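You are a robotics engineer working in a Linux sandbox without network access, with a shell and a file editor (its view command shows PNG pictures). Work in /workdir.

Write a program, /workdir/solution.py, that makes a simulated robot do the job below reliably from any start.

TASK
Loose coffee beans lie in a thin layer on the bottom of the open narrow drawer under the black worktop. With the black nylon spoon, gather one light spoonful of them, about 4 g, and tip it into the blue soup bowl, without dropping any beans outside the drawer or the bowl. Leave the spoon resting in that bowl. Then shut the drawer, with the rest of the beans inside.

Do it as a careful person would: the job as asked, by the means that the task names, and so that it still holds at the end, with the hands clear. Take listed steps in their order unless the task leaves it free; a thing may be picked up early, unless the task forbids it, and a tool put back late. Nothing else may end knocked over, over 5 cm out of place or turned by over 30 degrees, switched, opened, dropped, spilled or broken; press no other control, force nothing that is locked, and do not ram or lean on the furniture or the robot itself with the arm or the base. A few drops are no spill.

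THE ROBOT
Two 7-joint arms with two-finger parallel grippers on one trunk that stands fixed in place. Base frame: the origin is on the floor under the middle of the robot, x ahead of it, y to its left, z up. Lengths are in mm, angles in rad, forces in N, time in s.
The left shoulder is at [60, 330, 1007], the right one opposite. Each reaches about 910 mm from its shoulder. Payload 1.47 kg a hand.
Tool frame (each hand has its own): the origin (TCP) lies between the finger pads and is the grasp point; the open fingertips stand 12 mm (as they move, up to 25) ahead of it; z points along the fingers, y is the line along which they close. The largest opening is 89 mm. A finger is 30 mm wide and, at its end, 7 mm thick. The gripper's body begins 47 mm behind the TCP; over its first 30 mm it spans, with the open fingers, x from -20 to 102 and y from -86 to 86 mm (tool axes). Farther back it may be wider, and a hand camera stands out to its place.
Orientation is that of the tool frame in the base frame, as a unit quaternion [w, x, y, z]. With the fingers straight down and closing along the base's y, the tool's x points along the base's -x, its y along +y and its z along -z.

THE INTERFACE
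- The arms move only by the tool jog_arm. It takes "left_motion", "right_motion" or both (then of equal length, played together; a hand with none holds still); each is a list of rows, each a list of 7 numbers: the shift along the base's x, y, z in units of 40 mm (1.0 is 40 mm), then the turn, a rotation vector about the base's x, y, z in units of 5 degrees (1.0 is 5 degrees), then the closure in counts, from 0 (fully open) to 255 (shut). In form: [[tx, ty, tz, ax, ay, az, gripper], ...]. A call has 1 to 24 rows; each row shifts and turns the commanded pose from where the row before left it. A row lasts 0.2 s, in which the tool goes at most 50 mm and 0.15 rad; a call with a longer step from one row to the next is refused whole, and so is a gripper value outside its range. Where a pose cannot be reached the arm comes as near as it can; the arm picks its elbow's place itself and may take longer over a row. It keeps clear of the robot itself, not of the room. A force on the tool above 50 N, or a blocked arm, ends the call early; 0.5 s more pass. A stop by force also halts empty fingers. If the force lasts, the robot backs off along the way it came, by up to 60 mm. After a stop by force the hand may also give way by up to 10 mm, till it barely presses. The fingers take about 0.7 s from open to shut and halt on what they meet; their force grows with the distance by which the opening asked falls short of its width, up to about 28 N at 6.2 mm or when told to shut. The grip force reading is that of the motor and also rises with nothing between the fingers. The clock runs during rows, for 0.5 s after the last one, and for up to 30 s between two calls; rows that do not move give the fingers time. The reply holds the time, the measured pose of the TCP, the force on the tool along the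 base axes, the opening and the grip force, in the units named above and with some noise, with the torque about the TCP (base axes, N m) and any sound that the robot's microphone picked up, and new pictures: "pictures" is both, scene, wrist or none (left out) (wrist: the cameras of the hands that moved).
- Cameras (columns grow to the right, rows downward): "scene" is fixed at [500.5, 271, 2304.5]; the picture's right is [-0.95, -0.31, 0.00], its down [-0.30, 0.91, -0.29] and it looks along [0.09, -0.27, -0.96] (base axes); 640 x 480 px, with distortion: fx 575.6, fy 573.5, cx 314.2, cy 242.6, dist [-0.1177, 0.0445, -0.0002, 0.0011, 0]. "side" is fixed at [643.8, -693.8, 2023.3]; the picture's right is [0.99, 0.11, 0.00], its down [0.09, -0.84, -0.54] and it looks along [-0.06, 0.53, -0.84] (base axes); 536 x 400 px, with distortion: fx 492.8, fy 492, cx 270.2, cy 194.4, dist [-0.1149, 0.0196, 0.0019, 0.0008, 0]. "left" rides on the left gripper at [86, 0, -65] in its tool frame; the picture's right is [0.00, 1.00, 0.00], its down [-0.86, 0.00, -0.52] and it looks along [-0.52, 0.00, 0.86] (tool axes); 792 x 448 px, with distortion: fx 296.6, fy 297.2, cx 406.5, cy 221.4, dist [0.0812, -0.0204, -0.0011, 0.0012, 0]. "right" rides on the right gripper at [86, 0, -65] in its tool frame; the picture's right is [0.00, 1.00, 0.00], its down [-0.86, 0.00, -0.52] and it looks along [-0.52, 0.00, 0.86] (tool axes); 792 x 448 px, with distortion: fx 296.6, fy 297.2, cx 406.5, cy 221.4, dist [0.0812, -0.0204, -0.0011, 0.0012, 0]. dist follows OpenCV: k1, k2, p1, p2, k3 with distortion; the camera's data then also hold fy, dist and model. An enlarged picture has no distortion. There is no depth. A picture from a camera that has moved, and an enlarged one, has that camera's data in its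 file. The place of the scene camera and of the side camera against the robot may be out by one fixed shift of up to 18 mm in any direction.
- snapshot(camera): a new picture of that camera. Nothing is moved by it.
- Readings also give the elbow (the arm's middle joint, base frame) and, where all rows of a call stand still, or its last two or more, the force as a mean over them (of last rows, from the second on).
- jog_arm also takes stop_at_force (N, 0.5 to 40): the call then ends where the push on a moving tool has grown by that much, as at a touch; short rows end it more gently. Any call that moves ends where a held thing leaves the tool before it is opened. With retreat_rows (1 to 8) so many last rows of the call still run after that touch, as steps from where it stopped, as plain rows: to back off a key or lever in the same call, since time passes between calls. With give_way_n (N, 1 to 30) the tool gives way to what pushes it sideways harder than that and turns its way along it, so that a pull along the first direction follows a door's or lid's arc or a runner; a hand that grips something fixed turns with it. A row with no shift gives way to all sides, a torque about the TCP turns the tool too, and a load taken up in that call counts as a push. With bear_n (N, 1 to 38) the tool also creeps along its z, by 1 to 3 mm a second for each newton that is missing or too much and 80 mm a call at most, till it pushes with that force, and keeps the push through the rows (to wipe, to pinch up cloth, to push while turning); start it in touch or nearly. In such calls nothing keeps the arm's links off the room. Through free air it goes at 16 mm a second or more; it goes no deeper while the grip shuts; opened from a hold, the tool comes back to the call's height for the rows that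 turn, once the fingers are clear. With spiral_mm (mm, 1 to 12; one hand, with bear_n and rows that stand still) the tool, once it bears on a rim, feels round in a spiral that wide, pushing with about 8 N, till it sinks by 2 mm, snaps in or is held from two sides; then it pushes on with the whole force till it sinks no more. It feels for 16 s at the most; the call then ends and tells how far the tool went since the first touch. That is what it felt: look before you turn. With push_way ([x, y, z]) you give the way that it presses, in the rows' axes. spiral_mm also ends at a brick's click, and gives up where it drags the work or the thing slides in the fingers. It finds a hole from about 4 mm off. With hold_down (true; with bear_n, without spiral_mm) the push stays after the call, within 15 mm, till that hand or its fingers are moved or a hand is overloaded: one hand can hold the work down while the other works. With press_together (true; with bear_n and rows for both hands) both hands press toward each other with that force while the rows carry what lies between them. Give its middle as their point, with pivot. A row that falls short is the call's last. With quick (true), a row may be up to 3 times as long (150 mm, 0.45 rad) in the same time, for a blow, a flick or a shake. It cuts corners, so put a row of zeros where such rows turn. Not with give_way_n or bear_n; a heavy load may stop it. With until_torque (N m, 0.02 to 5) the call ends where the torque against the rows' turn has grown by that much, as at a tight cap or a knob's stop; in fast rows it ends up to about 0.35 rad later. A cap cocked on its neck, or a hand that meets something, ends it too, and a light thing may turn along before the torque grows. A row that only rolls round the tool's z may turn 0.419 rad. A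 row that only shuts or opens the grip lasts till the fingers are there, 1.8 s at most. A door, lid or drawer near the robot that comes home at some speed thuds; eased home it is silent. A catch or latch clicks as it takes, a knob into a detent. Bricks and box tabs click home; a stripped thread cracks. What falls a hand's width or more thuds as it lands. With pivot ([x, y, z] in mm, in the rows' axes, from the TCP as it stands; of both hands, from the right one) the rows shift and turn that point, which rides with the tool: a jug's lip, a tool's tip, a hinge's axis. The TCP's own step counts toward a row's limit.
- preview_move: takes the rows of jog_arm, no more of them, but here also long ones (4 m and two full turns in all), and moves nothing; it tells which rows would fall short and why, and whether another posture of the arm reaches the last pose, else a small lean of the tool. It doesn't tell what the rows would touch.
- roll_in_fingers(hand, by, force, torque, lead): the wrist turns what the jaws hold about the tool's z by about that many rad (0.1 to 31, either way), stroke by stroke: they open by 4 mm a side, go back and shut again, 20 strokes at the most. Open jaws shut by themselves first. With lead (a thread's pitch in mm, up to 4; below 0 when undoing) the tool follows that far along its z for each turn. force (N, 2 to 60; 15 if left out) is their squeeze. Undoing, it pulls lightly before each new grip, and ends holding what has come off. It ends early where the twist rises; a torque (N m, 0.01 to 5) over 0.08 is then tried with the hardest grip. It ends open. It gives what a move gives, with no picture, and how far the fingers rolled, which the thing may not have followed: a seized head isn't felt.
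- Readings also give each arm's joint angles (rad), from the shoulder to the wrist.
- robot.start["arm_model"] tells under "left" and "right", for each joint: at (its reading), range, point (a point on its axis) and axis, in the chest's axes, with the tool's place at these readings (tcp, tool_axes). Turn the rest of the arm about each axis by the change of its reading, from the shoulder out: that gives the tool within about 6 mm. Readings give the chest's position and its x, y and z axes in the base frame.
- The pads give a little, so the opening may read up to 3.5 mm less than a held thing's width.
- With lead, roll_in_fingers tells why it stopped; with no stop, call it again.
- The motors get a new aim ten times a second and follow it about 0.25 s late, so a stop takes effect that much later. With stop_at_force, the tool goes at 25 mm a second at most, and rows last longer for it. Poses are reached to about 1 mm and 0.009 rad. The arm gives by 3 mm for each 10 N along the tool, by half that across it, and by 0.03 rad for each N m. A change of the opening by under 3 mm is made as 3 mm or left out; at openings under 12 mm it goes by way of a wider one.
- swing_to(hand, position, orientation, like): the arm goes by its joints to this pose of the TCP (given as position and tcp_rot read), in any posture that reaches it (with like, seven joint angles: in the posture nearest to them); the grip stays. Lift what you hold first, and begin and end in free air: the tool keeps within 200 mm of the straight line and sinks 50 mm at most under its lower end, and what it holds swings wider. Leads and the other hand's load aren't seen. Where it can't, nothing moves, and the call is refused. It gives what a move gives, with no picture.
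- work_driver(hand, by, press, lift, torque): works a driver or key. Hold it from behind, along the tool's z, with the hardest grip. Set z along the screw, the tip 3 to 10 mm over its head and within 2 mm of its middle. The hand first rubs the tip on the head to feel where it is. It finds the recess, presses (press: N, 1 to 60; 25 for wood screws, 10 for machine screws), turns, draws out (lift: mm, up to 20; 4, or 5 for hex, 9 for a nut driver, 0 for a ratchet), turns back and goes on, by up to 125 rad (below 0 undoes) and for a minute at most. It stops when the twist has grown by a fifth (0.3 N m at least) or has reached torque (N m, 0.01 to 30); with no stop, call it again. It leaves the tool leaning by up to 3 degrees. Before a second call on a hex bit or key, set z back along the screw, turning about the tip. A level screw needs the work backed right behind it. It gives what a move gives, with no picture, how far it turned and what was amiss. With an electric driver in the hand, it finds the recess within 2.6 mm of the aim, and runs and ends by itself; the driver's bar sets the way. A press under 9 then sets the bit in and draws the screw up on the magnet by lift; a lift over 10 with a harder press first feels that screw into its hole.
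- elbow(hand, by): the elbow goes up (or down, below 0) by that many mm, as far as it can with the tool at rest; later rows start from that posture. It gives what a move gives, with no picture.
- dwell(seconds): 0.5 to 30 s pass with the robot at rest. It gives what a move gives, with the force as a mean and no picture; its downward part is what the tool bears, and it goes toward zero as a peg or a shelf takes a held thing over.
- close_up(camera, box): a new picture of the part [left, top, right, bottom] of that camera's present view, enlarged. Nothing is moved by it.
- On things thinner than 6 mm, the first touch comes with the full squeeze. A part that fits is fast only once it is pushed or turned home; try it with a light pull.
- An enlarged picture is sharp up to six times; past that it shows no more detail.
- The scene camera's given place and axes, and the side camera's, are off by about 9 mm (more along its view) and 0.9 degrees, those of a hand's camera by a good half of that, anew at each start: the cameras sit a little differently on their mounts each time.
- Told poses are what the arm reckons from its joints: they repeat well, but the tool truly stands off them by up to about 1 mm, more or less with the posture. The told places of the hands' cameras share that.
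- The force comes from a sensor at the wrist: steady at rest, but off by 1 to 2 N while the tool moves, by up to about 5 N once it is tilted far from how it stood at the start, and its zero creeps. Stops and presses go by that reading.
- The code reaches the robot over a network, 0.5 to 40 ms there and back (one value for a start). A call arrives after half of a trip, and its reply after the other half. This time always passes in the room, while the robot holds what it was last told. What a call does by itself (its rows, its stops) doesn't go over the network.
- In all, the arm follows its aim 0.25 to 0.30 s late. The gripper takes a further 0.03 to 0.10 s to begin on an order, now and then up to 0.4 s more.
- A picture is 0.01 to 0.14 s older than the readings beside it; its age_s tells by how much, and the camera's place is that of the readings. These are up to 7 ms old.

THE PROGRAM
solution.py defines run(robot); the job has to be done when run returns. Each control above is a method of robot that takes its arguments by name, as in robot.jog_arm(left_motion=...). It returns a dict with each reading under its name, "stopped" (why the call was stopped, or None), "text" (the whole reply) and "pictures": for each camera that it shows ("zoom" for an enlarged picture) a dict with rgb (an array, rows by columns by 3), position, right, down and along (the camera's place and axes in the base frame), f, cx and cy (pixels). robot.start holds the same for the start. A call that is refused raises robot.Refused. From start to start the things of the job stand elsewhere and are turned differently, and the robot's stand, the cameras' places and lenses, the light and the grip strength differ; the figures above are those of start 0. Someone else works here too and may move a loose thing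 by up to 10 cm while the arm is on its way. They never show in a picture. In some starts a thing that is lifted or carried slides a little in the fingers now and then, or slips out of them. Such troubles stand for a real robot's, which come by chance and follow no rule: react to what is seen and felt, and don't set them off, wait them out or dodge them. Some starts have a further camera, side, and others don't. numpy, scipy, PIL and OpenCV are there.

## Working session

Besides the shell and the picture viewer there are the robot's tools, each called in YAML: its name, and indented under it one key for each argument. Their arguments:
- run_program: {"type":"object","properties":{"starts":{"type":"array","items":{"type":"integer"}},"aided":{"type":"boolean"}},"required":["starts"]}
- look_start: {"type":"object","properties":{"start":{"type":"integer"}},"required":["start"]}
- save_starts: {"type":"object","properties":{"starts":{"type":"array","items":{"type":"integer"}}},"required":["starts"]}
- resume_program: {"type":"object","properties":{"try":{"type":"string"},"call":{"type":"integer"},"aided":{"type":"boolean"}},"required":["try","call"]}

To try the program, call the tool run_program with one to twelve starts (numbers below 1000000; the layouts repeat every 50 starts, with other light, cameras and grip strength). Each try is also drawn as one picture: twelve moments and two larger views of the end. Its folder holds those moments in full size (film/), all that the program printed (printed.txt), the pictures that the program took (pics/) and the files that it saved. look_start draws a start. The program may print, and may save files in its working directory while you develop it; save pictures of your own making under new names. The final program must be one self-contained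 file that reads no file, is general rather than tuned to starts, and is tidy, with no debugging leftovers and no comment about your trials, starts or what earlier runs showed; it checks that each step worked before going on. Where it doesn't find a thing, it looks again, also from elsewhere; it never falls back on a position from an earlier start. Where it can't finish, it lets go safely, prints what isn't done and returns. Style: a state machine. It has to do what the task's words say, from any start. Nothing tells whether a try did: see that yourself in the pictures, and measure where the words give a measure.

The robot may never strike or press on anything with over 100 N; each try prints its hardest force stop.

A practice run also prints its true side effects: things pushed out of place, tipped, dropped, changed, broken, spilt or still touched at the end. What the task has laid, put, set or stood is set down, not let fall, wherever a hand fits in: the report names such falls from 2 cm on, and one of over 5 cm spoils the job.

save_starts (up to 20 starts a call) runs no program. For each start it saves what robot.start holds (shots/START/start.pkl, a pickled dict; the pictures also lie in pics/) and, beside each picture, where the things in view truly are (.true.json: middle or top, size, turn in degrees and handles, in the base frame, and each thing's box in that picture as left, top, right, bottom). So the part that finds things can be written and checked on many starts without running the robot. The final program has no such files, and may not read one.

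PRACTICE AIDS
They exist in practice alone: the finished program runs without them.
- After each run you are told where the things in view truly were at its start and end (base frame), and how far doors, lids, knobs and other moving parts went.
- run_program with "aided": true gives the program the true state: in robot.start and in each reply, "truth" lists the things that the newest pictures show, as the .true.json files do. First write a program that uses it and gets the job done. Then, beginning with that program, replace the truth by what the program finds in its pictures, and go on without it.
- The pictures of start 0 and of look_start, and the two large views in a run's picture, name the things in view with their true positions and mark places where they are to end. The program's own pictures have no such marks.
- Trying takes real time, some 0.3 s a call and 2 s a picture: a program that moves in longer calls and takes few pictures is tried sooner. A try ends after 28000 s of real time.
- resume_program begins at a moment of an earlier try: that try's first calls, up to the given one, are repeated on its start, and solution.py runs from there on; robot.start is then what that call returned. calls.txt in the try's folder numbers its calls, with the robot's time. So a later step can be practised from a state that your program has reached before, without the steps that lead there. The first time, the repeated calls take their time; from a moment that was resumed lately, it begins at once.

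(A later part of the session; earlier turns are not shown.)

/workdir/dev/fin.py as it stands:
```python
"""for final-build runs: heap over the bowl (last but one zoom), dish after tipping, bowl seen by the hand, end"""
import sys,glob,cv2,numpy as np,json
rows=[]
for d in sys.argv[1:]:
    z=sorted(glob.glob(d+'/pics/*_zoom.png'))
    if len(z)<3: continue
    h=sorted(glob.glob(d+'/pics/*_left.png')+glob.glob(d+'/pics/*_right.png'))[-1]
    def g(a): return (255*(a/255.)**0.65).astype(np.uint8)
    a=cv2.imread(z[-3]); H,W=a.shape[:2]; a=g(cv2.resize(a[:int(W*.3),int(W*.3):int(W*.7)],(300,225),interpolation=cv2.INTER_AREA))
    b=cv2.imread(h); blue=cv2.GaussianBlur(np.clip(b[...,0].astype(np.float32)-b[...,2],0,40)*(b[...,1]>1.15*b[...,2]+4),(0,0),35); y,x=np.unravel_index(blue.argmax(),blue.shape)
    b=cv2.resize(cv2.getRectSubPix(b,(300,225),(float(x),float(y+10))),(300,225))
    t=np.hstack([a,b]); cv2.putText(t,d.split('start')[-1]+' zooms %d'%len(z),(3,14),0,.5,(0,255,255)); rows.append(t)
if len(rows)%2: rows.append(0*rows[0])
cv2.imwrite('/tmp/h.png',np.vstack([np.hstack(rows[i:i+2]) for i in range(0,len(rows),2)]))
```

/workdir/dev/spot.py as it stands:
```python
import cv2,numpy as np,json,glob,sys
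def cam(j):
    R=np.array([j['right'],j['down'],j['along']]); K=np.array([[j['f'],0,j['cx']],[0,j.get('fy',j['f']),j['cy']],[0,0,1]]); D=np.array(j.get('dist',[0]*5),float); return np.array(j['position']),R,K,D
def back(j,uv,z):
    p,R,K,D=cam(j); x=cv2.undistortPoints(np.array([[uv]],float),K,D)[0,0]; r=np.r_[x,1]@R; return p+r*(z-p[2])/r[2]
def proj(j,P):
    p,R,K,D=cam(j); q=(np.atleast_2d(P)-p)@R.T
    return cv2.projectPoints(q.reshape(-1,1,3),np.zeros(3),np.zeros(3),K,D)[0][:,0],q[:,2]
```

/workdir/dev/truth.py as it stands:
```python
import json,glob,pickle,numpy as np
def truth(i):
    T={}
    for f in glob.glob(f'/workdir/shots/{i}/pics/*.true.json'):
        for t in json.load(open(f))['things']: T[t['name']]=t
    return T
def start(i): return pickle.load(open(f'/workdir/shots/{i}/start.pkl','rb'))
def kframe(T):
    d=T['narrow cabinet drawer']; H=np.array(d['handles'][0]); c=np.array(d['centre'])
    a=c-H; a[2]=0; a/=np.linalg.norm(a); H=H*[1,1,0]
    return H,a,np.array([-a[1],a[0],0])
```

View /tmp/h.png

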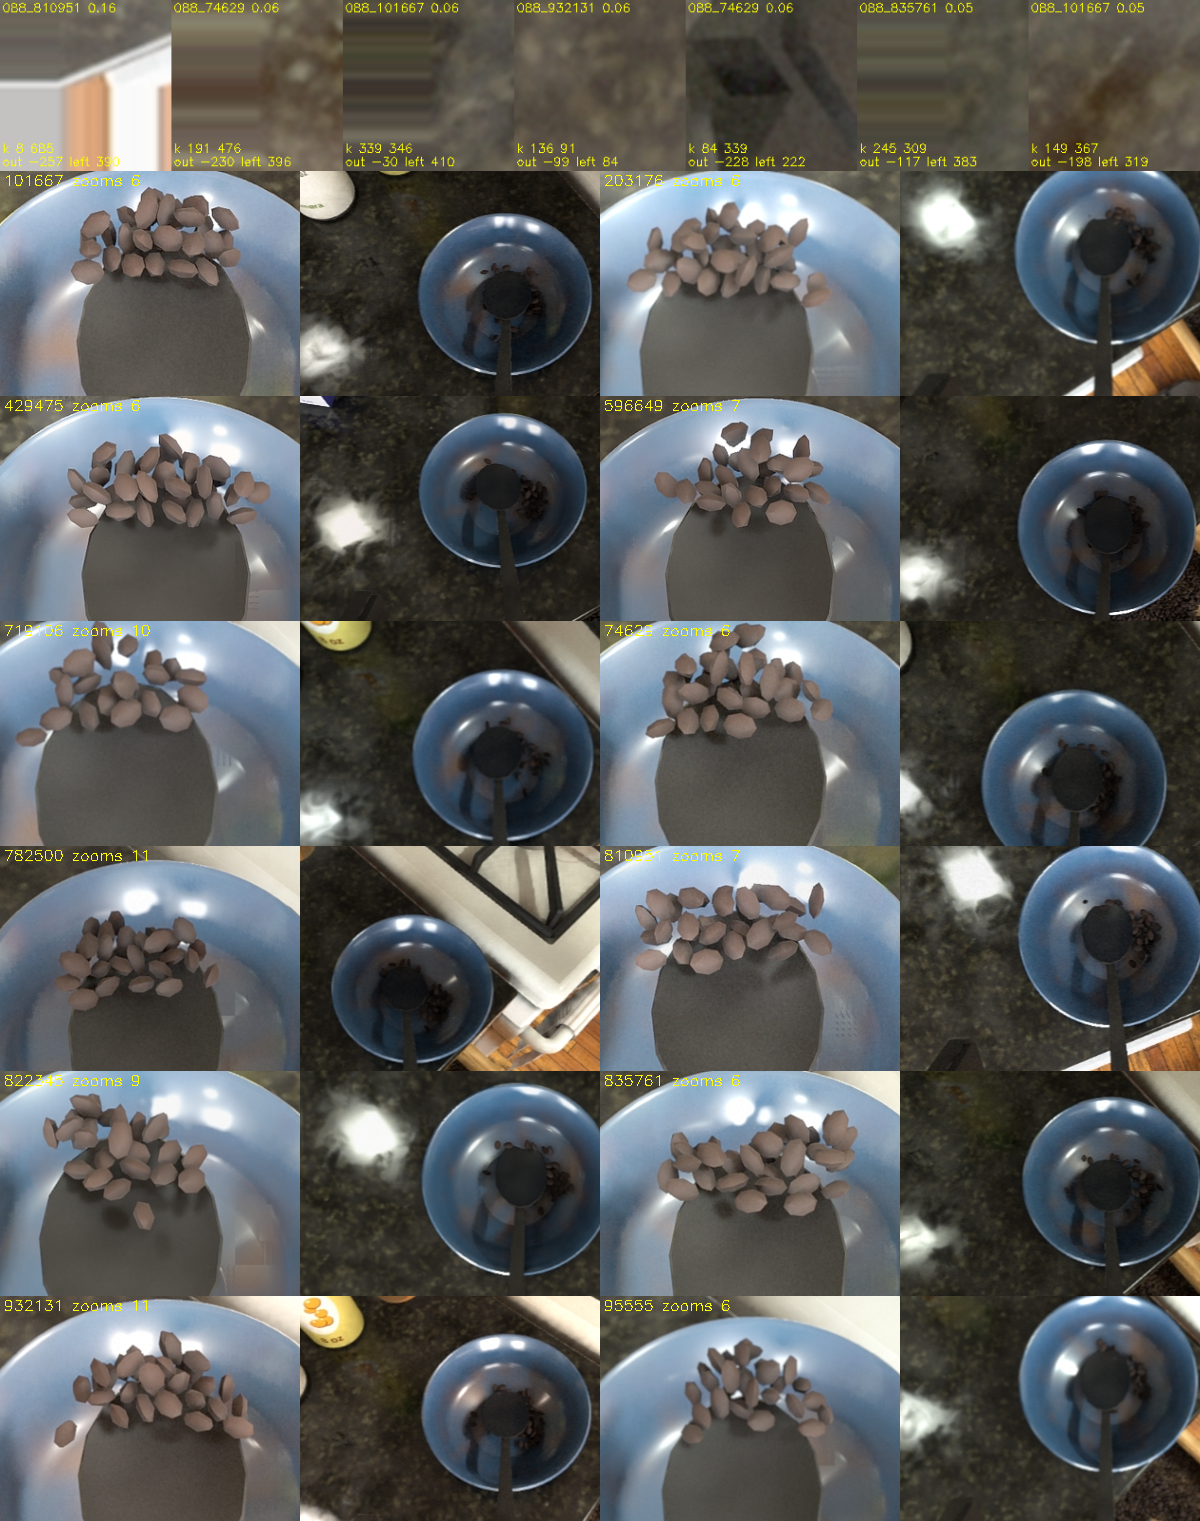

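run_program:
  starts: [165982,251541,498609,880296,160439,38135,805480,588268,690707,953047,11165,111912]

```text
start 165982: the program ran to its end; ended at 239 s after 119 calls; force stops 0; side effects: none; picture: runs/089_start165982/film.png
truly, at the start (base frame, mm): nylon spoon middle [667.0, 163.0, 919.0], turned 98.0 degrees; narrow cabinet drawer middle [391.0, -249.0, 767.0], slid to 420.0 (shut 0.0, open 430.0); soup bowl middle [712.0, -207.0, 943.0], turned -100.0 degrees; dishwasher cycle button middle [547.0, 37.0, 812.0], slid to -0.0 (shut 0.0, open 2.0); dishwasher dry button middle [549.0, 7.0, 805.0], slid to -0.0 (shut 0.0, open 2.0); dishwasher start button middle [551.0, -27.0, 805.0], slid to -0.0 (shut 0.0, open 2.0)
truly, at the end (base frame, mm): nylon spoon middle [675.0, -176.0, 964.0], turned -132.0 degrees; narrow cabinet drawer middle [810.0, -221.0, 767.0], slid to -0.0 (shut 0.0, open 430.0); soup bowl middle [712.0, -207.0, 943.0], turned -100.0 degrees; dishwasher start button middle [551.0, -27.0, 805.0], slid to -0.0 (shut 0.0, open 2.0); dishwasher dry button middle [549.0, 7.0, 805.0], slid to -0.0 (shut 0.0, open 2.0); dishwasher cycle button middle [547.0, 37.0, 812.0], slid to -0.0 (shut 0.0, open 2.0); front left burner knob middle [568.0, -577.0, 842.0], turned to 0.0 degrees (shut 0.0, open 200.0); sign slider middle [531.0, 176.0, 599.0], slid to -0.0 (shut 0.0, open 88.0)
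truly, parts that move: narrow cabinet drawer slides from 0 (shut) to 430 (open) mm: 420 at the start, -0 to 420 on the way, -0 at the end; dishwasher cycle button slides from 0 (shut) to 2 (open) mm: -0 at the start, -0 to -0 on the way, -0 at the end; dishwasher dry button slides from 0 (shut) to 2 (open) mm: -0 at the start, -0 to -0 on the way, -0 at the end; dishwasher start button slides from 0 (shut) to 2 (open) mm: -0 at the start, -0 to -0 on the way, -0 at the end; front left burner knob turns from 0 (shut) to 200 (open) degrees: 0 at the start, 0 to 0 on the way, 0 at the end; foil box lid turns from 0 (shut) to 130 (open) degrees: 58 at the start, 58 to 58 on the way, 58 at the end; sign slider slides from 0 (shut) to 88 (open) mm: -0 at the start, -0 to -0 on the way, -0 at the end; back left burner knob turns from 0 (shut) to 200 (open) degrees: 0 at the start, 0 to 0 on the way, 0 at the end

start 251541: the program ran to its end; ended at 186 s after 89 calls; force stops 0; side effects: none; picture: runs/089_start251541/film.png
truly, at the start (base frame, mm): nylon spoon middle [380.0, 643.0, 919.0], turned -75.0 degrees; narrow cabinet drawer middle [432.0, 94.0, 767.0], slid to 420.0 (shut 0.0, open 430.0); soup bowl middle [682.0, 367.0, 943.0], turned -8.0 degrees
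truly, at the end (base frame, mm): nylon spoon middle [630.0, 363.0, 966.0], turned -88.0 degrees; narrow cabinet drawer middle [758.0, 359.0, 767.0], slid to -0.0 (shut 0.0, open 430.0); soup bowl middle [682.0, 367.0, 943.0], turned -8.0 degrees; dishwasher cycle button middle [394.0, 417.0, 812.0], slid to -0.0 (shut 0.0, open 2.0); front left burner knob middle [768.0, -71.0, 842.0], turned to 0.0 degrees (shut 0.0, open 200.0); sign slider middle [301.0, 521.0, 599.0], slid to -0.0 (shut 0.0, open 88.0)
truly, parts that move: narrow cabinet drawer slides from 0 (shut) to 430 (open) mm: 420 at the start, -0 to 420 on the way, -0 at the end; dishwasher start button slides from 0 (shut) to 2 (open) mm: -0 at the start, -0 to -0 on the way, -0 at the end; dishwasher dry button slides from 0 (shut) to 2 (open) mm: -0 at the start, -0 to -0 on the way, -0 at the end; front left burner knob turns from 0 (shut) to 200 (open) degrees: 0 at the start, 0 to 0 on the way, 0 at the end; dishwasher cycle button slides from 0 (shut) to 2 (open) mm: -0 at the start, -0 to -0 on the way, -0 at the end; foil box lid turns from 0 (shut) to 130 (open) degrees: 58 at the start, 58 to 58 on the way, 58 at the end; sign slider slides from 0 (shut) to 88 (open) mm: -0 at the start, -0 to -0 on the way, -0 at the end; back left burner knob turns from 0 (shut) to 200 (open) degrees: 0 at the start, 0 to 0 on the way, 0 at the end

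start 498609: the program ran to its end; ended at 186 s after 89 calls; force stops 0; side effects: none; picture: runs/089_start498609/film.png
truly, at the start (base frame, mm): nylon spoon middle [722.0, 113.0, 919.0], turned -56.0 degrees; narrow cabinet drawer middle [402.0, -204.0, 767.0], slid to 420.0 (shut 0.0, open 430.0); soup bowl middle [700.0, -124.0, 943.0], turned -88.0 degrees
truly, at the end (base frame, mm): nylon spoon middle [664.0, -95.0, 964.0], turned -126.0 degrees; narrow cabinet drawer middle [820.0, -247.0, 767.0], slid to -0.0 (shut 0.0, open 430.0); soup bowl middle [700.0, -124.0, 943.0], turned -88.0 degrees; dishwasher start button middle [598.0, -12.0, 805.0], slid to -0.0 (shut 0.0, open 2.0); dishwasher dry button middle [601.0, 22.0, 805.0], slid to -0.0 (shut 0.0, open 2.0); dishwasher cycle button middle [604.0, 51.0, 812.0], slid to -0.0 (shut 0.0, open 2.0); front left burner knob middle [522.0, -557.0, 842.0], turned to 0.0 degrees (shut 0.0, open 200.0); sign slider middle [613.0, 191.0, 599.0], slid to -0.0 (shut 0.0, open 88.0)
truly, parts that move: narrow cabinet drawer slides from 0 (shut) to 430 (open) mm: 420 at the start, -0 to 420 on the way, -0 at the end; dishwasher start button slides from 0 (shut) to 2 (open) mm: -0 at the start, -0 to -0 on the way, -0 at the end; dishwasher dry button slides from 0 (shut) to 2 (open) mm: -0 at the start, -0 to -0 on the way, -0 at the end; dishwasher cycle button slides from 0 (shut) to 2 (open) mm: -0 at the start, -0 to -0 on the way, -0 at the end; front left burner knob turns from 0 (shut) to 200 (open) degrees: 0 at the start, 0 to 0 on the way, 0 at the end; sign slider slides from 0 (shut) to 88 (open) mm: -0 at the start, -0 to -0 on the way, -0 at the end; back left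 burner knob turns from 0 (shut) to 200 (open) degrees: 0 at the start, 0 to 0 on the way, 0 at the end; narrow cabinet door turns from 0 (shut) to 100 (open) degrees: 0 at the start, 0 to 0 on the way, 0 at the end

start 880296: the program ran to its end; ended at 204 s after 100 calls; force stops 0; side effects: none; picture: runs/089_start880296/film.png
truly, at the start (base frame, mm): nylon spoon middle [736.0, 27.0, 919.0], turned -16.0 degrees; narrow cabinet drawer middle [424.0, -171.0, 767.0], slid to 420.0 (shut 0.0, open 430.0); soup bowl middle [749.0, -210.0, 943.0], turned -34.0 degrees
truly, at the end (base frame, mm): nylon spoon middle [710.0, -180.0, 963.0], turned -130.0 degrees; narrow cabinet drawer middle [844.0, -165.0, 767.0], slid to -0.0 (shut 0.0, open 430.0); soup bowl middle [749.0, -210.0, 943.0], turned -34.0 degrees; dishwasher start button middle [596.0, 42.0, 805.0], slid to -0.0 (shut 0.0, open 2.0); dishwasher dry button middle [595.0, 76.0, 805.0], slid to -0.0 (shut 0.0, open 2.0); dishwasher cycle button middle [595.0, 106.0, 812.0], slid to -0.0 (shut 0.0, open 2.0); front left burner knob middle [585.0, -508.0, 842.0], turned to 0.0 degrees (shut 0.0, open 200.0); sign slider middle [587.0, 246.0, 599.0], slid to -0.0 (shut 0.0, open 88.0)
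truly, parts that move: narrow cabinet drawer slides from 0 (shut) to 430 (open) mm: 420 at the start, -0 to 420 on the way, -0 at the end; dishwasher cycle button slides from 0 (shut) to 2 (open) mm: -0 at the start, -0 to -0 on the way, -0 at the end; dishwasher dry button slides from 0 (shut) to 2 (open) mm: -0 at the start, -0 to -0 on the way, -0 at the end; dishwasher start button slides from 0 (shut) to 2 (open) mm: -0 at the start, -0 to -0 on the way, -0 at the end; front left burner knob turns from 0 (shut) to 200 (open) degrees: 0 at the start, 0 to 0 on the way, 0 at the end; foil box lid turns from 0 (shut) to 130 (open) degrees: 58 at the start, 58 to 58 on the way, 58 at the end; sign slider slides from 0 (shut) to 88 (open) mm: -0 at the start, -0 to -0 on the way, -0 at the end; back left burner knob turns from 0 (shut) to 200 (open) degrees: 0 at the start, 0 to 0 on the way, 0 at the end

start 160439: the program ran to its end; ended at 200 s after 101 calls; force stops 0; side effects: none; picture: runs/089_start160439/film.png
truly, at the start (base frame, mm): nylon spoon middle [673.0, 266.0, 919.0], turned 28.0 degrees; narrow cabinet drawer middle [382.0, -214.0, 767.0], slid to 420.0 (shut 0.0, open 430.0); soup bowl middle [694.0, -71.0, 943.0], turned -99.0 degrees
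truly, at the end (base frame, mm): nylon spoon middle [655.0, -46.0, 964.0], turned -122.0 degrees; narrow cabinet drawer middle [801.0, -236.0, 767.0], slid to -0.0 (shut 0.0, open 430.0); soup bowl middle [694.0, -71.0, 943.0], turned -99.0 degrees; dishwasher start button middle [567.0, -13.0, 805.0], slid to -0.0 (shut 0.0, open 2.0); dishwasher cycle button middle [570.0, 51.0, 812.0], slid to -0.0 (shut 0.0, open 2.0); front left burner knob middle [519.0, -561.0, 842.0], turned to 0.0 degrees (shut 0.0, open 200.0); sign slider middle [572.0, 191.0, 599.0], slid to -0.0 (shut 0.0, open 88.0)
truly, parts that move: narrow cabinet drawer slides from 0 (shut) to 430 (open) mm: 420 at the start, -0 to 420 on the way, -0 at the end; dishwasher cycle button slides from 0 (shut) to 2 (open) mm: -0 at the start, -0 to -0 on the way, -0 at the end; dishwasher dry button slides from 0 (shut) to 2 (open) mm: -0 at the start, -0 to -0 on the way, -0 at the end; dishwasher start button slides from 0 (shut) to 2 (open) mm: -0 at the start, -0 to -0 on the way, -0 at the end; front left burner knob turns from 0 (shut) to 200 (open) degrees: 0 at the start, 0 to 0 on the way, 0 at the end; foil box lid turns from 0 (shut) to 130 (open) degrees: 58 at the start, 58 to 58 on the way, 58 at the end; sign slider slides from 0 (shut) to 88 (open) mm: -0 at the start, -0 to -0 on the way, -0 at the end; back left burner knob turns from 0 (shut) to 200 (open) degrees: 0 at the start, 0 to 0 on the way, 0 at the end

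start 38135: the program ran to its end; ended at 238 s after 108 calls; force stops 0; side effects: none; picture: runs/089_start38135/film.png
truly, at the start (base frame, mm): nylon spoon middle [875.0, 362.0, 919.0], turned 21.0 degrees; narrow cabinet drawer middle [414.0, -145.0, 767.0], slid to 420.0 (shut 0.0, open 430.0); soup bowl middle [766.0, 36.0, 943.0], turned 9.0 degrees
truly, at the end (base frame, mm): nylon spoon middle [723.0, 55.0, 964.0], turned -115.0 degrees; narrow cabinet drawer middle [833.0, -119.0, 767.0], slid to -0.0 (shut 0.0, open 430.0); soup bowl middle [766.0, 36.0, 943.0], turned 9.0 degrees; dishwasher start button middle [575.0, 76.0, 805.0], slid to -0.0 (shut 0.0, open 2.0); dishwasher cycle button middle [571.0, 140.0, 812.0], slid to -0.0 (shut 0.0, open 2.0); front left burner knob middle [589.0, -474.0, 842.0], turned to 0.0 degrees (shut 0.0, open 200.0); sign slider middle [557.0, 279.0, 599.0], slid to -0.0 (shut 0.0, open 88.0)
truly, parts that move: narrow cabinet drawer slides from 0 (shut) to 430 (open) mm: 420 at the start, -0 to 420 on the way, -0 at the end; dishwasher cycle button slides from 0 (shut) to 2 (open) mm: -0 at the start, -0 to -0 on the way, -0 at the end; dishwasher dry button slides from 0 (shut) to 2 (open) mm: -0 at the start, -0 to -0 on the way, -0 at the end; dishwasher start button slides from 0 (shut) to 2 (open) mm: -0 at the start, -0 to -0 on the way, -0 at the end; front left burner knob turns from 0 (shut) to 200 (open) degrees: 0 at the start, 0 to 0 on the way, 0 at the end; foil box lid turns from 0 (shut) to 130 (open) degrees: 58 at the start, 58 to 58 on the way, 58 at the end; sign slider slides from 0 (shut) to 88 (open) mm: -0 at the start, -0 to -0 on the way, -0 at the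 end; back left burner knob turns from 0 (shut) to 200 (open) degrees: 0 at the start, 0 to 0 on the way, 0 at the end

start 805480: the program ran to its end; ended at 204 s after 96 calls; force stops 0; side effects: none; picture: runs/089_start805480/film.png
truly, at the start (base frame, mm): nylon spoon middle [882.0, 231.0, 919.0], turned -5.0 degrees; narrow cabinet drawer middle [458.0, -111.0, 767.0], slid to 420.0 (shut 0.0, open 430.0); soup bowl middle [752.0, -67.0, 943.0], turned -22.0 degrees
truly, at the end (base frame, mm): nylon spoon middle [711.0, -45.0, 964.0], turned -121.0 degrees; narrow cabinet drawer middle [877.0, -87.0, 767.0], slid to -0.0 (shut 0.0, open 430.0); soup bowl middle [752.0, -66.0, 943.0], turned -22.0 degrees; dishwasher start button middle [620.0, 109.0, 805.0], slid to -0.0 (shut 0.0, open 2.0); dishwasher cycle button middle [617.0, 173.0, 812.0], slid to -0.0 (shut 0.0, open 2.0); front left burner knob middle [633.0, -441.0, 842.0], turned to 0.0 degrees (shut 0.0, open 200.0); sign slider middle [603.0, 312.0, 599.0], slid to -0.0 (shut 0.0, open 88.0)
truly, parts that move: narrow cabinet drawer slides from 0 (shut) to 430 (open) mm: 420 at the start, -0 to 420 on the way, -0 at the end; dishwasher cycle button slides from 0 (shut) to 2 (open) mm: -0 at the start, -0 to -0 on the way, -0 at the end; dishwasher dry button slides from 0 (shut) to 2 (open) mm: -0 at the start, -0 to -0 on the way, -0 at the end; dishwasher start button slides from 0 (shut) to 2 (open) mm: -0 at the start, -0 to -0 on the way, -0 at the end; front left burner knob turns from 0 (shut) to 200 (open) degrees: 0 at the start, 0 to 0 on the way, 0 at the end; foil box lid turns from 0 (shut) to 130 (open) degrees: 58 at the start, 58 to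 58 on the way, 58 at the end; sign slider slides from 0 (shut) to 88 (open) mm: -0 at the start, -0 to -0 on the way, -0 at the end; back left burner knob turns from 0 (shut) to 200 (open) degrees: 0 at the start, 0 to 0 on the way, 0 at the end

start 588268: the program ran to its end; ended at 198 s after 98 calls; force stops 0; side effects: none; picture: runs/089_start588268/film.png
truly, at the start (base frame, mm): nylon spoon middle [387.0, 763.0, 919.0], turned -166.0 degrees; narrow cabinet drawer middle [455.0, 121.0, 767.0], slid to 420.0 (shut 0.0, open 430.0); soup bowl middle [577.0, 488.0, 943.0], turned 26.0 degrees; dishwasher cycle button middle [406.0, 442.0, 812.0], slid to -0.0 (shut 0.0, open 2.0); dishwasher dry button middle [426.0, 420.0, 805.0], slid to -0.0 (shut 0.0, open 2.0); dishwasher start button middle [448.0, 394.0, 805.0], slid to -0.0 (shut 0.0, open 2.0)
truly, at the end (base frame, mm): nylon spoon middle [531.0, 473.0, 964.0], turned -74.0 degrees; narrow cabinet drawer middle [771.0, 397.0, 767.0], slid to -0.0 (shut 0.0, open 430.0); soup bowl middle [577.0, 488.0, 943.0], turned 26.0 degrees; dishwasher start button middle [448.0, 394.0, 805.0], slid to -0.0 (shut 0.0, open 2.0); dishwasher cycle button middle [406.0, 442.0, 812.0], slid to -0.0 (shut 0.0, open 2.0); front left burner knob middle [795.0, -33.0, 842.0], turned to 0.0 degrees (shut 0.0, open 200.0); sign slider middle [310.0, 544.0, 599.0], slid to -0.0 (shut 0.0, open 88.0)
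truly, parts that move: narrow cabinet drawer slides from 0 (shut) to 430 (open) mm: 420 at the start, -0 to 420 on the way, -0 at the end; dishwasher cycle button slides from 0 (shut) to 2 (open) mm: -0 at the start, -0 to -0 on the way, -0 at the end; dishwasher dry button slides from 0 (shut) to 2 (open) mm: -0 at the start, -0 to -0 on the way, -0 at the end; dishwasher start button slides from 0 (shut) to 2 (open) mm: -0 at the start, -0 to -0 on the way, -0 at the end; front left burner knob turns from 0 (shut) to 200 (open) degrees: 0 at the start, 0 to 0 on the way, 0 at the end; foil box lid turns from 0 (shut) to 130 (open) degrees: 58 at the start, 58 to 58 on the way, 58 at the end; sign slider slides from 0 (shut) to 88 (open) mm: -0 at the start, -0 to -0 on the way, -0 at the end; back left burner knob turns from 0 (shut) to 200 (open) degrees: 0 at the start, 0 to 0 on the way, 0 at the end

start 690707: the program ran to its end; ended at 209 s after 103 calls; force stops 0; side effects: none; picture: runs/089_start690707/film.png
truly, at the start (base frame, mm): nylon spoon middle [795.0, 319.0, 919.0], turned -177.0 degrees; narrow cabinet drawer middle [385.0, -178.0, 767.0], slid to 420.0 (shut 0.0, open 430.0); soup bowl middle [780.0, -180.0, 943.0], turned -30.0 degrees
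truly, at the end (base frame, mm): nylon spoon middle [741.0, -153.0, 963.0], turned -128.0 degrees; narrow cabinet drawer middle [805.0, -182.0, 767.0], slid to -0.0 (shut 0.0, open 430.0); soup bowl middle [780.0, -180.0, 943.0], turned -30.0 degrees; front left burner knob middle [537.0, -519.0, 842.0], turned to 0.0 degrees (shut 0.0, open 200.0); sign slider middle [557.0, 234.0, 599.0], slid to -0.0 (shut 0.0, open 88.0)
truly, parts that move: narrow cabinet drawer slides from 0 (shut) to 430 (open) mm: 420 at the start, -0 to 420 on the way, -0 at the end; dishwasher cycle button slides from 0 (shut) to 2 (open) mm: -0 at the start, -0 to -0 on the way, -0 at the end; dishwasher dry button slides from 0 (shut) to 2 (open) mm: -0 at the start, -0 to -0 on the way, -0 at the end; dishwasher start button slides from 0 (shut) to 2 (open) mm: -0 at the start, -0 to -0 on the way, -0 at the end; front left burner knob turns from 0 (shut) to 200 (open) degrees: 0 at the start, 0 to 0 on the way, 0 at the end; foil box lid turns from 0 (shut) to 130 (open) degrees: 58 at the start, 58 to 58 on the way, 58 at the end; sign slider slides from 0 (shut) to 88 (open) mm: -0 at the start, -0 to -0 on the way, -0 at the end; back left burner knob turns from 0 (shut) to 200 (open) degrees: 0 at the start, 0 to 0 on the way, 0 at the end

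start 953047: the program ran to its end; ended at 165 s after 82 calls; force stops 0; side effects: none; picture: runs/089_start953047/film.png
truly, at the start (base frame, mm): nylon spoon middle [743.0, 239.0, 919.0], turned -154.0 degrees; narrow cabinet drawer middle [432.0, -143.0, 767.0], slid to 420.0 (shut 0.0, open 430.0); soup bowl middle [736.0, -212.0, 943.0], turned 120.0 degrees
truly, at the end (base frame, mm): nylon spoon middle [699.0, -183.0, 964.0], turned -131.0 degrees; narrow cabinet drawer middle [851.0, -166.0, 767.0], slid to -0.0 (shut 0.0, open 430.0); soup bowl middle [736.0, -212.0, 943.0], turned 120.0 degrees; dishwasher start button middle [618.0, 57.0, 805.0], slid to -0.0 (shut 0.0, open 2.0); front left burner knob middle [569.0, -491.0, 842.0], turned to 0.0 degrees (shut 0.0, open 200.0); sign slider middle [623.0, 261.0, 599.0], slid to -0.0 (shut 0.0, open 88.0)
truly, parts that move: narrow cabinet drawer slides from 0 (shut) to 430 (open) mm: 420 at the start, -0 to 420 on the way, -0 at the end; dishwasher cycle button slides from 0 (shut) to 2 (open) mm: -0 at the start, -0 to -0 on the way, -0 at the end; dishwasher dry button slides from 0 (shut) to 2 (open) mm: -0 at the start, -0 to -0 on the way, -0 at the end; dishwasher start button slides from 0 (shut) to 2 (open) mm: -0 at the start, -0 to -0 on the way, -0 at the end; front left burner knob turns from 0 (shut) to 200 (open) degrees: 0 at the start, 0 to 0 on the way, 0 at the end; foil box lid turns from 0 (shut) to 130 (open) degrees: 58 at the start, 58 to 58 on the way, 58 at the end; sign slider slides from 0 (shut) to 88 (open) mm: -0 at the start, -0 to -0 on the way, -0 at the end; back left burner knob turns from 0 (shut) to 200 (open) degrees: 0 at the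 start, 0 to 0 on the way, 0 at the end

start 11165: the program ran to its end; ended at 163 s after 80 calls; force stops 0; side effects: none; picture: runs/089_start11165/film.png
truly, at the start (base frame, mm): nylon spoon middle [905.0, 200.0, 919.0], turned -110.0 degrees; narrow cabinet drawer middle [408.0, -252.0, 767.0], slid to 420.0 (shut 0.0, open 430.0); soup bowl middle [729.0, -150.0, 943.0], turned -64.0 degrees
truly, at the end (base frame, mm): nylon spoon middle [687.0, -119.0, 965.0], turned -123.0 degrees; narrow cabinet drawer middle [826.0, -213.0, 767.0], slid to -0.0 (shut 0.0, open 430.0); soup bowl middle [729.0, -150.0, 943.0], turned -64.0 degrees; dishwasher start button middle [563.0, -26.0, 805.0], slid to -0.0 (shut 0.0, open 2.0); dishwasher cycle button middle [557.0, 38.0, 812.0], slid to -0.0 (shut 0.0, open 2.0); front left burner knob middle [594.0, -576.0, 842.0], turned to 0.0 degrees (shut 0.0, open 200.0); sign slider middle [538.0, 176.0, 599.0], slid to -0.0 (shut 0.0, open 88.0)
truly, parts that move: narrow cabinet drawer slides from 0 (shut) to 430 (open) mm: 420 at the start, -0 to 420 on the way, -0 at the end; dishwasher cycle button slides from 0 (shut) to 2 (open) mm: -0 at the start, -0 to -0 on the way, -0 at the end; dishwasher dry button slides from 0 (shut) to 2 (open) mm: -0 at the start, -0 to -0 on the way, -0 at the end; dishwasher start button slides from 0 (shut) to 2 (open) mm: -0 at the start, -0 to -0 on the way, -0 at the end; front left burner knob turns from 0 (shut) to 200 (open) degrees: 0 at the start, 0 to 0 on the way, 0 at the end; foil box lid turns from 0 (shut) to 130 (open) degrees: 58 at the start, 58 to 58 on the way, 58 at the end; back left burner knob turns from 0 (shut) to 200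 (open) degrees: 0 at the start, 0 to 0 on the way, 0 at the end; sign slider slides from 0 (shut) to 88 (open) mm: -0 at the start, -0 to -0 on the way, -0 at the end

start 111912: the program ran to its end; ended at 219 s after 103 calls; force stops 0; side effects: none; picture: runs/089_start111912/film.png
truly, at the start (base frame, mm): nylon spoon middle [866.0, 254.0, 919.0], turned 165.0 degrees; narrow cabinet drawer middle [379.0, -186.0, 767.0], slid to 420.0 (shut 0.0, open 430.0); soup bowl middle [784.0, -56.0, 943.0], turned -88.0 degrees
truly, at the end (base frame, mm): nylon spoon middle [743.0, -34.0, 962.0], turned -121.0 degrees; narrow cabinet drawer middle [799.0, -179.0, 767.0], slid to -0.0 (shut 0.0, open 430.0); soup bowl middle [784.0, -56.0, 943.0], turned -88.0 degrees; dishwasher start button middle [549.0, 27.0, 805.0], slid to -0.0 (shut 0.0, open 2.0); dishwasher cycle button middle [548.0, 91.0, 812.0], slid to -0.0 (shut 0.0, open 2.0); front left burner knob middle [540.0, -523.0, 842.0], turned to 0.0 degrees (shut 0.0, open 200.0); sign slider middle [540.0, 231.0, 599.0], slid to -0.0 (shut 0.0, open 88.0)
truly, parts that move: narrow cabinet drawer slides from 0 (shut) to 430 (open) mm: 420 at the start, -0 to 420 on the way, -0 at the end; dishwasher cycle button slides from 0 (shut) to 2 (open) mm: -0 at the start, -0 to -0 on the way, -0 at the end; dishwasher dry button slides from 0 (shut) to 2 (open) mm: -0 at the start, -0 to -0 on the way, -0 at the end; dishwasher start button slides from 0 (shut) to 2 (open) mm: -0 at the start, -0 to -0 on the way, -0 at the end; front left burner knob turns from 0 (shut) to 200 (open) degrees: 0 at the start, 0 to 0 on the way, 0 at the end; foil box lid turns from 0 (shut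) to 130 (open) degrees: 58 at the start, 58 to 58 on the way, 58 at the end; sign slider slides from 0 (shut) to 88 (open) mm: -0 at the start, -0 to -0 on the way, -0 at the end; back left burner knob turns from 0 (shut) to 200 (open) degrees: 0 at the start, 0 to 0 on the way, 0 at the end
```

run_program:
  starts: [798770,249916]

```text
start 798770: the program ran to its end; ended at 212 s after 113 calls; force stops 0; side effects: none; picture: runs/090_start798770/film.png
truly, at the start (base frame, mm): nylon spoon middle [748.0, 387.0, 919.0], turned -101.0 degrees; narrow cabinet drawer middle [684.0, -199.0, 767.0], slid to 420.0 (shut 0.0, open 430.0); soup bowl middle [767.0, 113.0, 943.0], turned 104.0 degrees
truly, at the end (base frame, mm): nylon spoon middle [724.0, 89.0, 964.0], turned -53.0 degrees; narrow cabinet drawer middle [971.0, 108.0, 767.0], slid to -0.0 (shut 0.0, open 430.0); soup bowl middle [767.0, 113.0, 943.0], turned 104.0 degrees; dishwasher start button middle [649.0, 72.0, 805.0], slid to -0.0 (shut 0.0, open 2.0); dishwasher dry button middle [625.0, 95.0, 805.0], slid to -0.0 (shut 0.0, open 2.0); dishwasher cycle button middle [603.0, 116.0, 812.0], slid to -0.0 (shut 0.0, open 2.0); front left burner knob middle [1038.0, -318.0, 842.0], turned to 0.0 degrees (shut 0.0, open 200.0); sign slider middle [497.0, 207.0, 599.0], slid to -0.0 (shut 0.0, open 88.0)
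truly, parts that move: narrow cabinet drawer slides from 0 (shut) to 430 (open) mm: 420 at the start, -0 to 420 on the way, -0 at the end; dishwasher start button slides from 0 (shut) to 2 (open) mm: -0 at the start, -0 to -0 on the way, -0 at the end; dishwasher dry button slides from 0 (shut) to 2 (open) mm: -0 at the start, -0 to -0 on the way, -0 at the end; dishwasher cycle button slides from 0 (shut) to 2 (open) mm: -0 at the start, -0 to -0 on the way, -0 at the end; front left burner knob turns from 0 (shut) to 200 (open) degrees: 0 at the start, 0 to 0 on the way, 0 at the end; foil box lid turns from 0 (shut) to 130 (open) degrees: 58 at the start, 58 to 58 on the way, 58 at the end; sign slider slides from 0 (shut) to 88 (open) mm: -0 at the start, -0 to -0 on the way, -0 at the end; narrow cabinet door turns from 0 (shut) to 100 (open) degrees: 0 at the start, 0 to 0 on the way, 0 at the end

start 249916: the program ran to its end; ended at 204 s after 99 calls; force stops 0; side effects: none; picture: runs/090_start249916/film.png
truly, at the start (base frame, mm): nylon spoon middle [823.0, 370.0, 919.0], turned 49.0 degrees; narrow cabinet drawer middle [416.0, -151.0, 767.0], slid to 420.0 (shut 0.0, open 430.0); soup bowl middle [777.0, -10.0, 943.0], turned -172.0 degrees
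truly, at the end (base frame, mm): nylon spoon middle [732.0, 10.0, 964.0], turned -118.0 degrees; narrow cabinet drawer middle [833.0, -102.0, 767.0], slid to -0.0 (shut 0.0, open 430.0); soup bowl middle [777.0, -10.0, 943.0], turned -172.0 degrees; front left burner knob middle [609.0, -470.0, 842.0], turned to 0.0 degrees (shut 0.0, open 200.0); sign slider middle [535.0, 280.0, 599.0], slid to -0.0 (shut 0.0, open 88.0)
truly, parts that move: narrow cabinet drawer slides from 0 (shut) to 430 (open) mm: 420 at the start, -0 to 420 on the way, -0 at the end; dishwasher cycle button slides from 0 (shut) to 2 (open) mm: -0 at the start, -0 to -0 on the way, -0 at the end; dishwasher dry button slides from 0 (shut) to 2 (open) mm: -0 at the start, -0 to -0 on the way, -0 at the end; dishwasher start button slides from 0 (shut) to 2 (open) mm: -0 at the start, -0 to -0 on the way, -0 at the end; front left burner knob turns from 0 (shut) to 200 (open) degrees: 0 at the start, 0 to 0 on the way, 0 at the end; foil box lid turns from 0 (shut) to 130 (open) degrees: 58 at the start, 58 to 58 on the way, 58 at the end; sign slider slides from 0 (shut) to 88 (open) mm: -0 at the start, -0 to -0 on the way, -0 at the end; back left burner knob turns from 0 (shut) to 200 (open) degrees: 0 at the start, 0 to 0 on the way, 0 at the end
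```

```bash
cd /workdir && R=$(ls -d runs/089* runs/090*); for d in $R; do cat $d/printed.txt; done; python3 dev/stray.py $R; python3 dev/fin.py $R; python3 -c "
import cv2,numpy as np; a=cv2.imread('/tmp/a.png')[:180]; h=cv2.imread('/tmp/h.png'); a=cv2.resize(a,(1200,171)); cv2.imwrite('/tmp/h.png',np.vstack([a,h]))"; cmp solution.py dev/final_v7.py && cmp solution.py runs/090_start249916/solution.py && echo final in place; grep -nE "open\(|imwrite|pickle|truth|import " solution.py; awk 'length>120' solution.py | wc -l
```

```text
14 runs
final in place
8:import contextlib
9:import itertools
10:from collections import Counter
11:from typing import NamedTuple
13:import cv2
14:import numpy as np
15:from scipy.optimize import least_squares
16:from scipy.spatial.transform import Rotation
0
```

View /tmp/h.png

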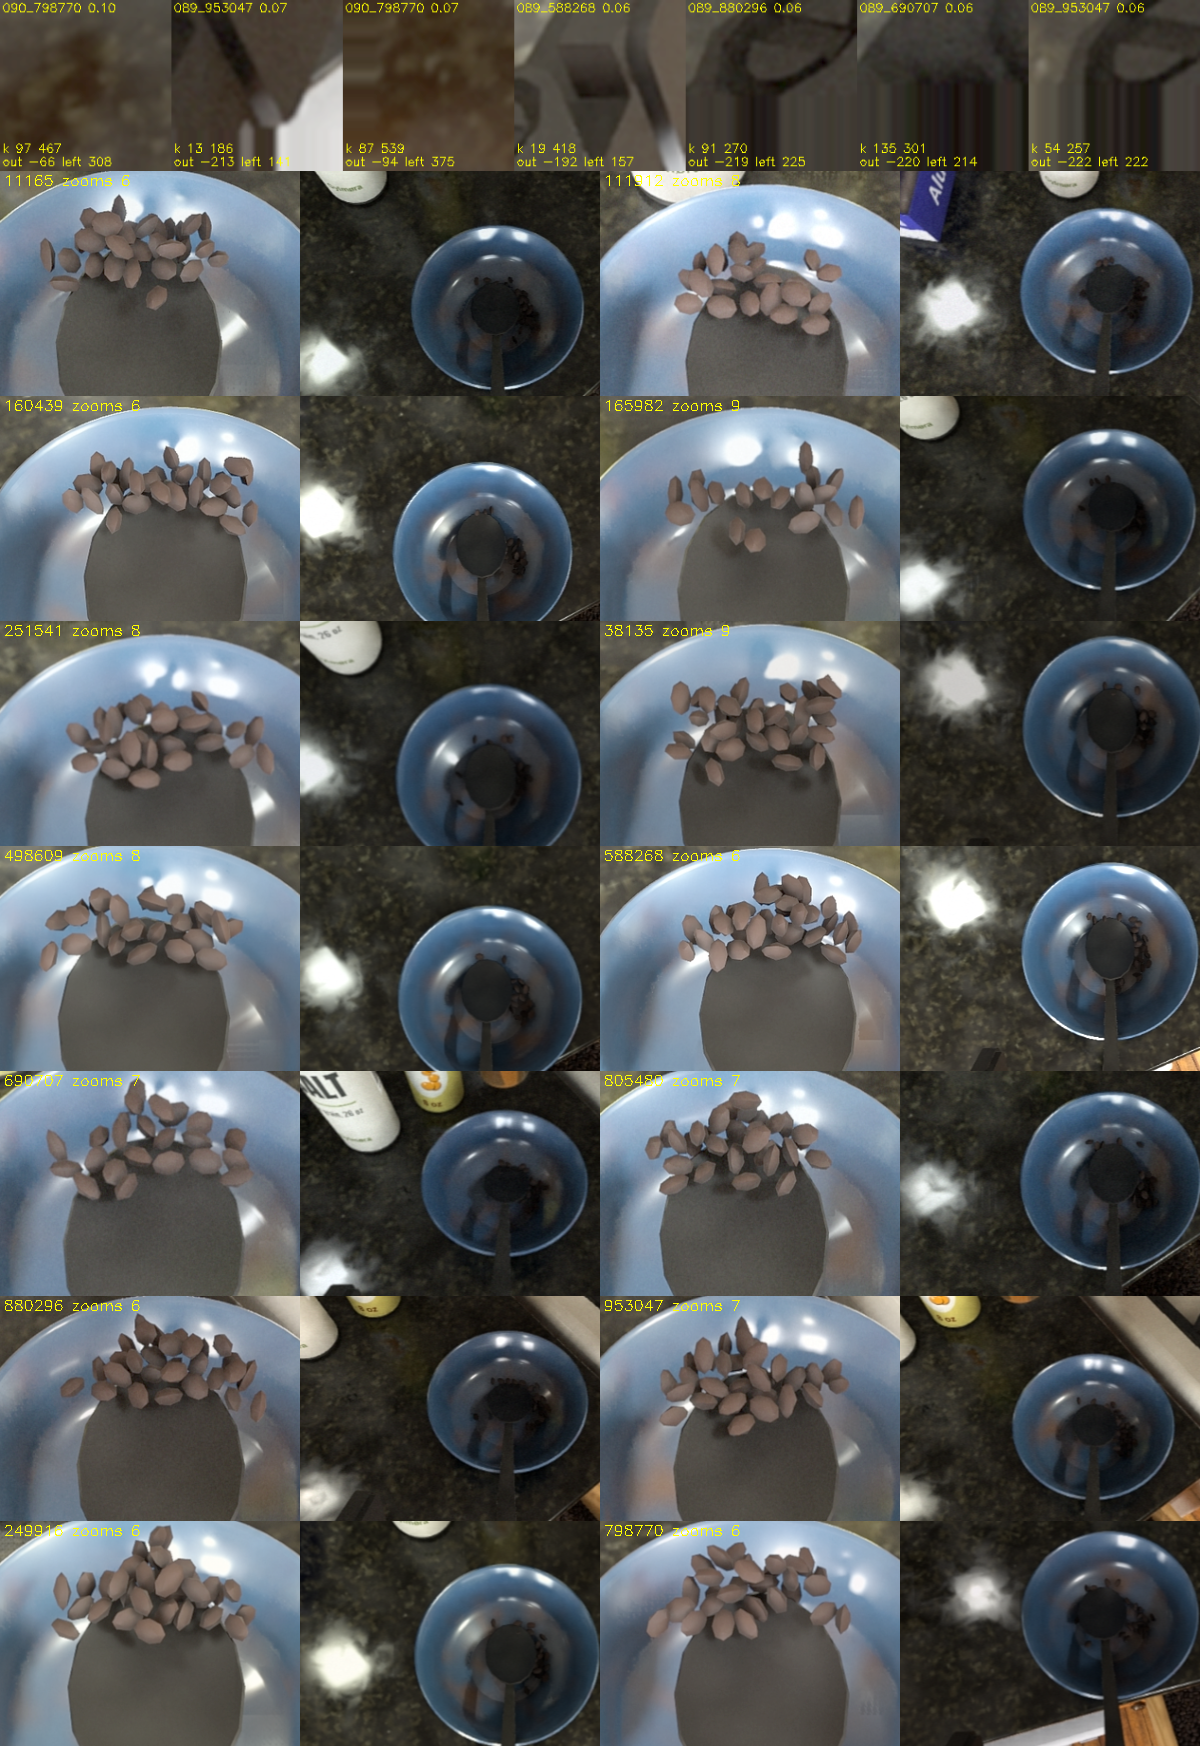

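```bash
cd /workdir && grep -n "close_up\|snapshot" runs/089_start165982/calls.txt | tail -11 | cut -d: -f2 | tr '\n' ';'; python3 - <<'E'
import cv2,glob,numpy as np
z=sorted(glob.glob('runs/089_start165982/pics/*_zoom.png'))[2:8]
t=[]
for f in z:
    a=cv2.imread(f); H,W=a.shape[:2]; a=cv2.resize(a[:int(W*.3),int(W*.3):int(W*.7)],(360,270),interpolation=cv2.INTER_AREA); a=(255*(a/255.)**.7).astype(np.uint8); cv2.putText(a,f.split('/')[-1],(3,264),0,.5,(0,255,255)); t.append(a)
cv2.imwrite('/tmp/a.png',np.vstack([np.hstack(t[:3]),np.hstack(t[3:])]))
E
echo; tail -25 runs/056_start763454/solution.py | cut -c1-200; head -c 1500 dev/heapdata.py
```

```text
54 92.8 s close_up;58 102.5 s close_up;65 120.8 s close_up;70 132.9 s close_up;75 145.7 s close_up;80 158.8 s close_up;84 168.7 s snapshot;85 168.8 s close_up;91 179.6 s close_up;95 187.5 s close_up;105 200.0 s snapshot;
import numpy as np, cv2
def run(robot):
    P=np.array([860.,-40,918])
    for name in ("scene","side"):
        try: j=robot.snapshot(camera=name)["pictures"][name]
        except robot.Refused: continue
        R=np.array([j['right'],j['down'],j['along']]); q=R@(P-np.array(j['position']))
        u,v=j['cx']+j['f']*q[0]/q[2], j['cy']+j['f']*q[1]/q[2]
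        h=170*j['f']/q[2]
        robot.close_up(camera=name,box=[u-h,v-h*.75,u+h,v+h*.75])
    robot.snapshot(camera="left")
__name__='x'; exec(open('/workdir/dev/count.py').read())
import os
D=pickle.load(open('/tmp/heap.pkl','rb')) if os.path.exists('/tmp/heap.pkl') else {}
for r in sorted(glob.glob('runs/02*')+glob.glob('runs/03*')):
    if r in D: continue
    o=bowl_mask(r); js=sorted(glob.glob(r+'/*judge_heap.pkl')); ts=sorted(glob.glob(r+'/*_tip.pkl'))
    if o is None or not js or not ts: continue
    e=dict(n=o[1].sum()/16/36)
    for k,f in (('j',js[-1]),('t',ts[0])):
        v,d=loadv(f); sp=v.tool@d['held'].inverse()
        rgb = cv2.GaussianBlur(v.rgb, (0, 0), 1.0)
        e[k]=v.sample(rgb,sp(grid(np.arange(-70,40,.5),np.arange(-50,50,.5),[0])))
        e[k+'cam']=sp.inverse()(v.camera.p)
    e['sheds']=open(r+'/log.txt').read().split('STATE scoop')[-1].count('STATE shed')
    D[r]=e
pickle.dump(D,open('/tmp/heap.pkl','wb')); print(len(D))
```

View /tmp/a.png

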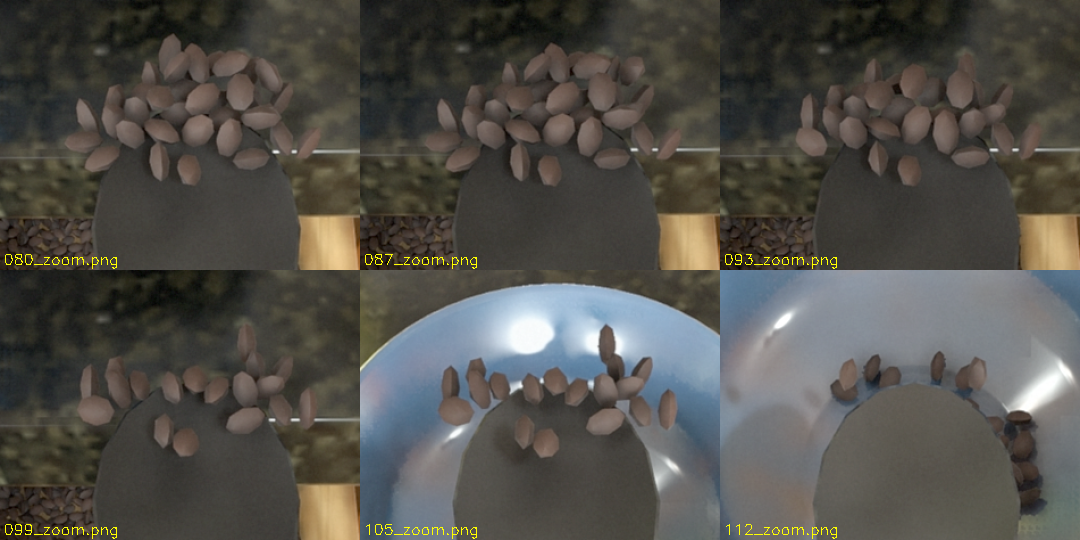

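```bash
cd /workdir && cat dev/count.py | head -30; for r in 050 051 061; do echo "--- $r"; tail -14 runs/${r}_*/solution.py | cut -c1-220; done
```

```text
"""area of beans in the bowl pictures"""
exec(open('/workdir/dev/off.py').read())
def bowl_mask(r):
    fs=sorted(glob.glob(r+'/*_lay_spoon.pkl'))
    if len(fs)<2: return None
    v,d=loadv(fs[1]); b=d['bowl']*[1,1,0]+(WORKTOP_Z+12)*Z
    fr=Pose.at(b,heading(b-v.camera.p))
    P=grid(np.arange(60,-60,-.25),np.arange(60,-60,-.25),[0])
    rgb,seen=v.sample(v.rgb,fr(P)); g=cv2.GaussianBlur(rgb,(0,0),1.)
    L=np.log(g+8); bg=cv2.GaussianBlur(cv2.morphologyEx(np.minimum(L[...,1],np.percentile(L[...,1],70)),cv2.MORPH_CLOSE,np.ones((121,121))),(0,0),12)
    t=L[...,0]-L[...,1]; d=L[...,1]-bg; y=L[...,1]-L[...,2]
    ok=seen&(np.linalg.norm(P,axis=2)<58)&((P[...,1]<39)|(P[...,0]>15))
    core=(d<-.5)&ok; tb=np.percentile(t[core],75); t0=np.median(t[ok&(d>-.15)])
    tex=np.sqrt(cv2.GaussianBlur((cv2.GaussianBlur(L[...,1],(0,0),2)-cv2.GaussianBlur(L[...,1],(0,0),7))**2,(0,0),7))
    m=(t>t0+.62*(tb-t0))&(d<-.12)&ok&(tex>.035)
    m=cv2.morphologyEx(cv2.morphologyEx(m.astype(np.uint8),cv2.MORPH_CLOSE,np.ones((3,3))),cv2.MORPH_OPEN,cv2.getStructuringElement(2,(9,9)))
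    return rgb,m
if __name__=='__main__':
    ims=[]; c=int(sys.argv.pop(1)); SZ=1600//c
    for r in sys.argv[1:]:
        o=bowl_mask(r)
        if o is None: continue
        rgb,m=o; im=(255*(rgb[...,::-1]/255)**.6).astype(np.uint8).copy()
        cv2.drawContours(im,cv2.findContours(m,cv2.RETR_LIST,cv2.CHAIN_APPROX_NONE)[0],-1,(0,255,0),1)
        im=cv2.resize(im[20:410,50:460],(SZ,SZ*39//41),interpolation=cv2.INTER_AREA)
        cv2.putText(im,r.split('start')[1]+' %d'%(m.sum()/16),(4,14),0,0.5,(0,0,255),2); ims.append(im)
    ims+=[ims[0]*0]*(-len(ims)%c)
    cv2.imwrite('/tmp/m.png',np.vstack([np.hstack(ims[k:k+c]) for k in range(0,len(ims),c)]))
--- 050
def run(robot):
    pass
--- 051
def run(robot):
    pass
--- 061
import numpy as np, cv2
def run(robot):
    P=np.array([860.,-40,918])
    for name in ("scene","side"):
        try: j=robot.snapshot(camera=name)["pictures"][name]
        except robot.Refused: continue
        R=np.array([j['right'],j['down'],j['along']]); q=R@(P-np.array(j['position']))
        u,v=j['cx']+j['f']*q[0]/q[2], j['cy']+j['f']*q[1]/q[2]
        h=170*j['f']/q[2]
        robot.close_up(camera=name,box=[u-h,v-h*.75,u+h,v+h*.75])
    robot.snapshot(camera="left")
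```

```bash
cd /workdir && printf 'def run(robot):\n    pass\n' > solution.py
```

```text
(no output)
```

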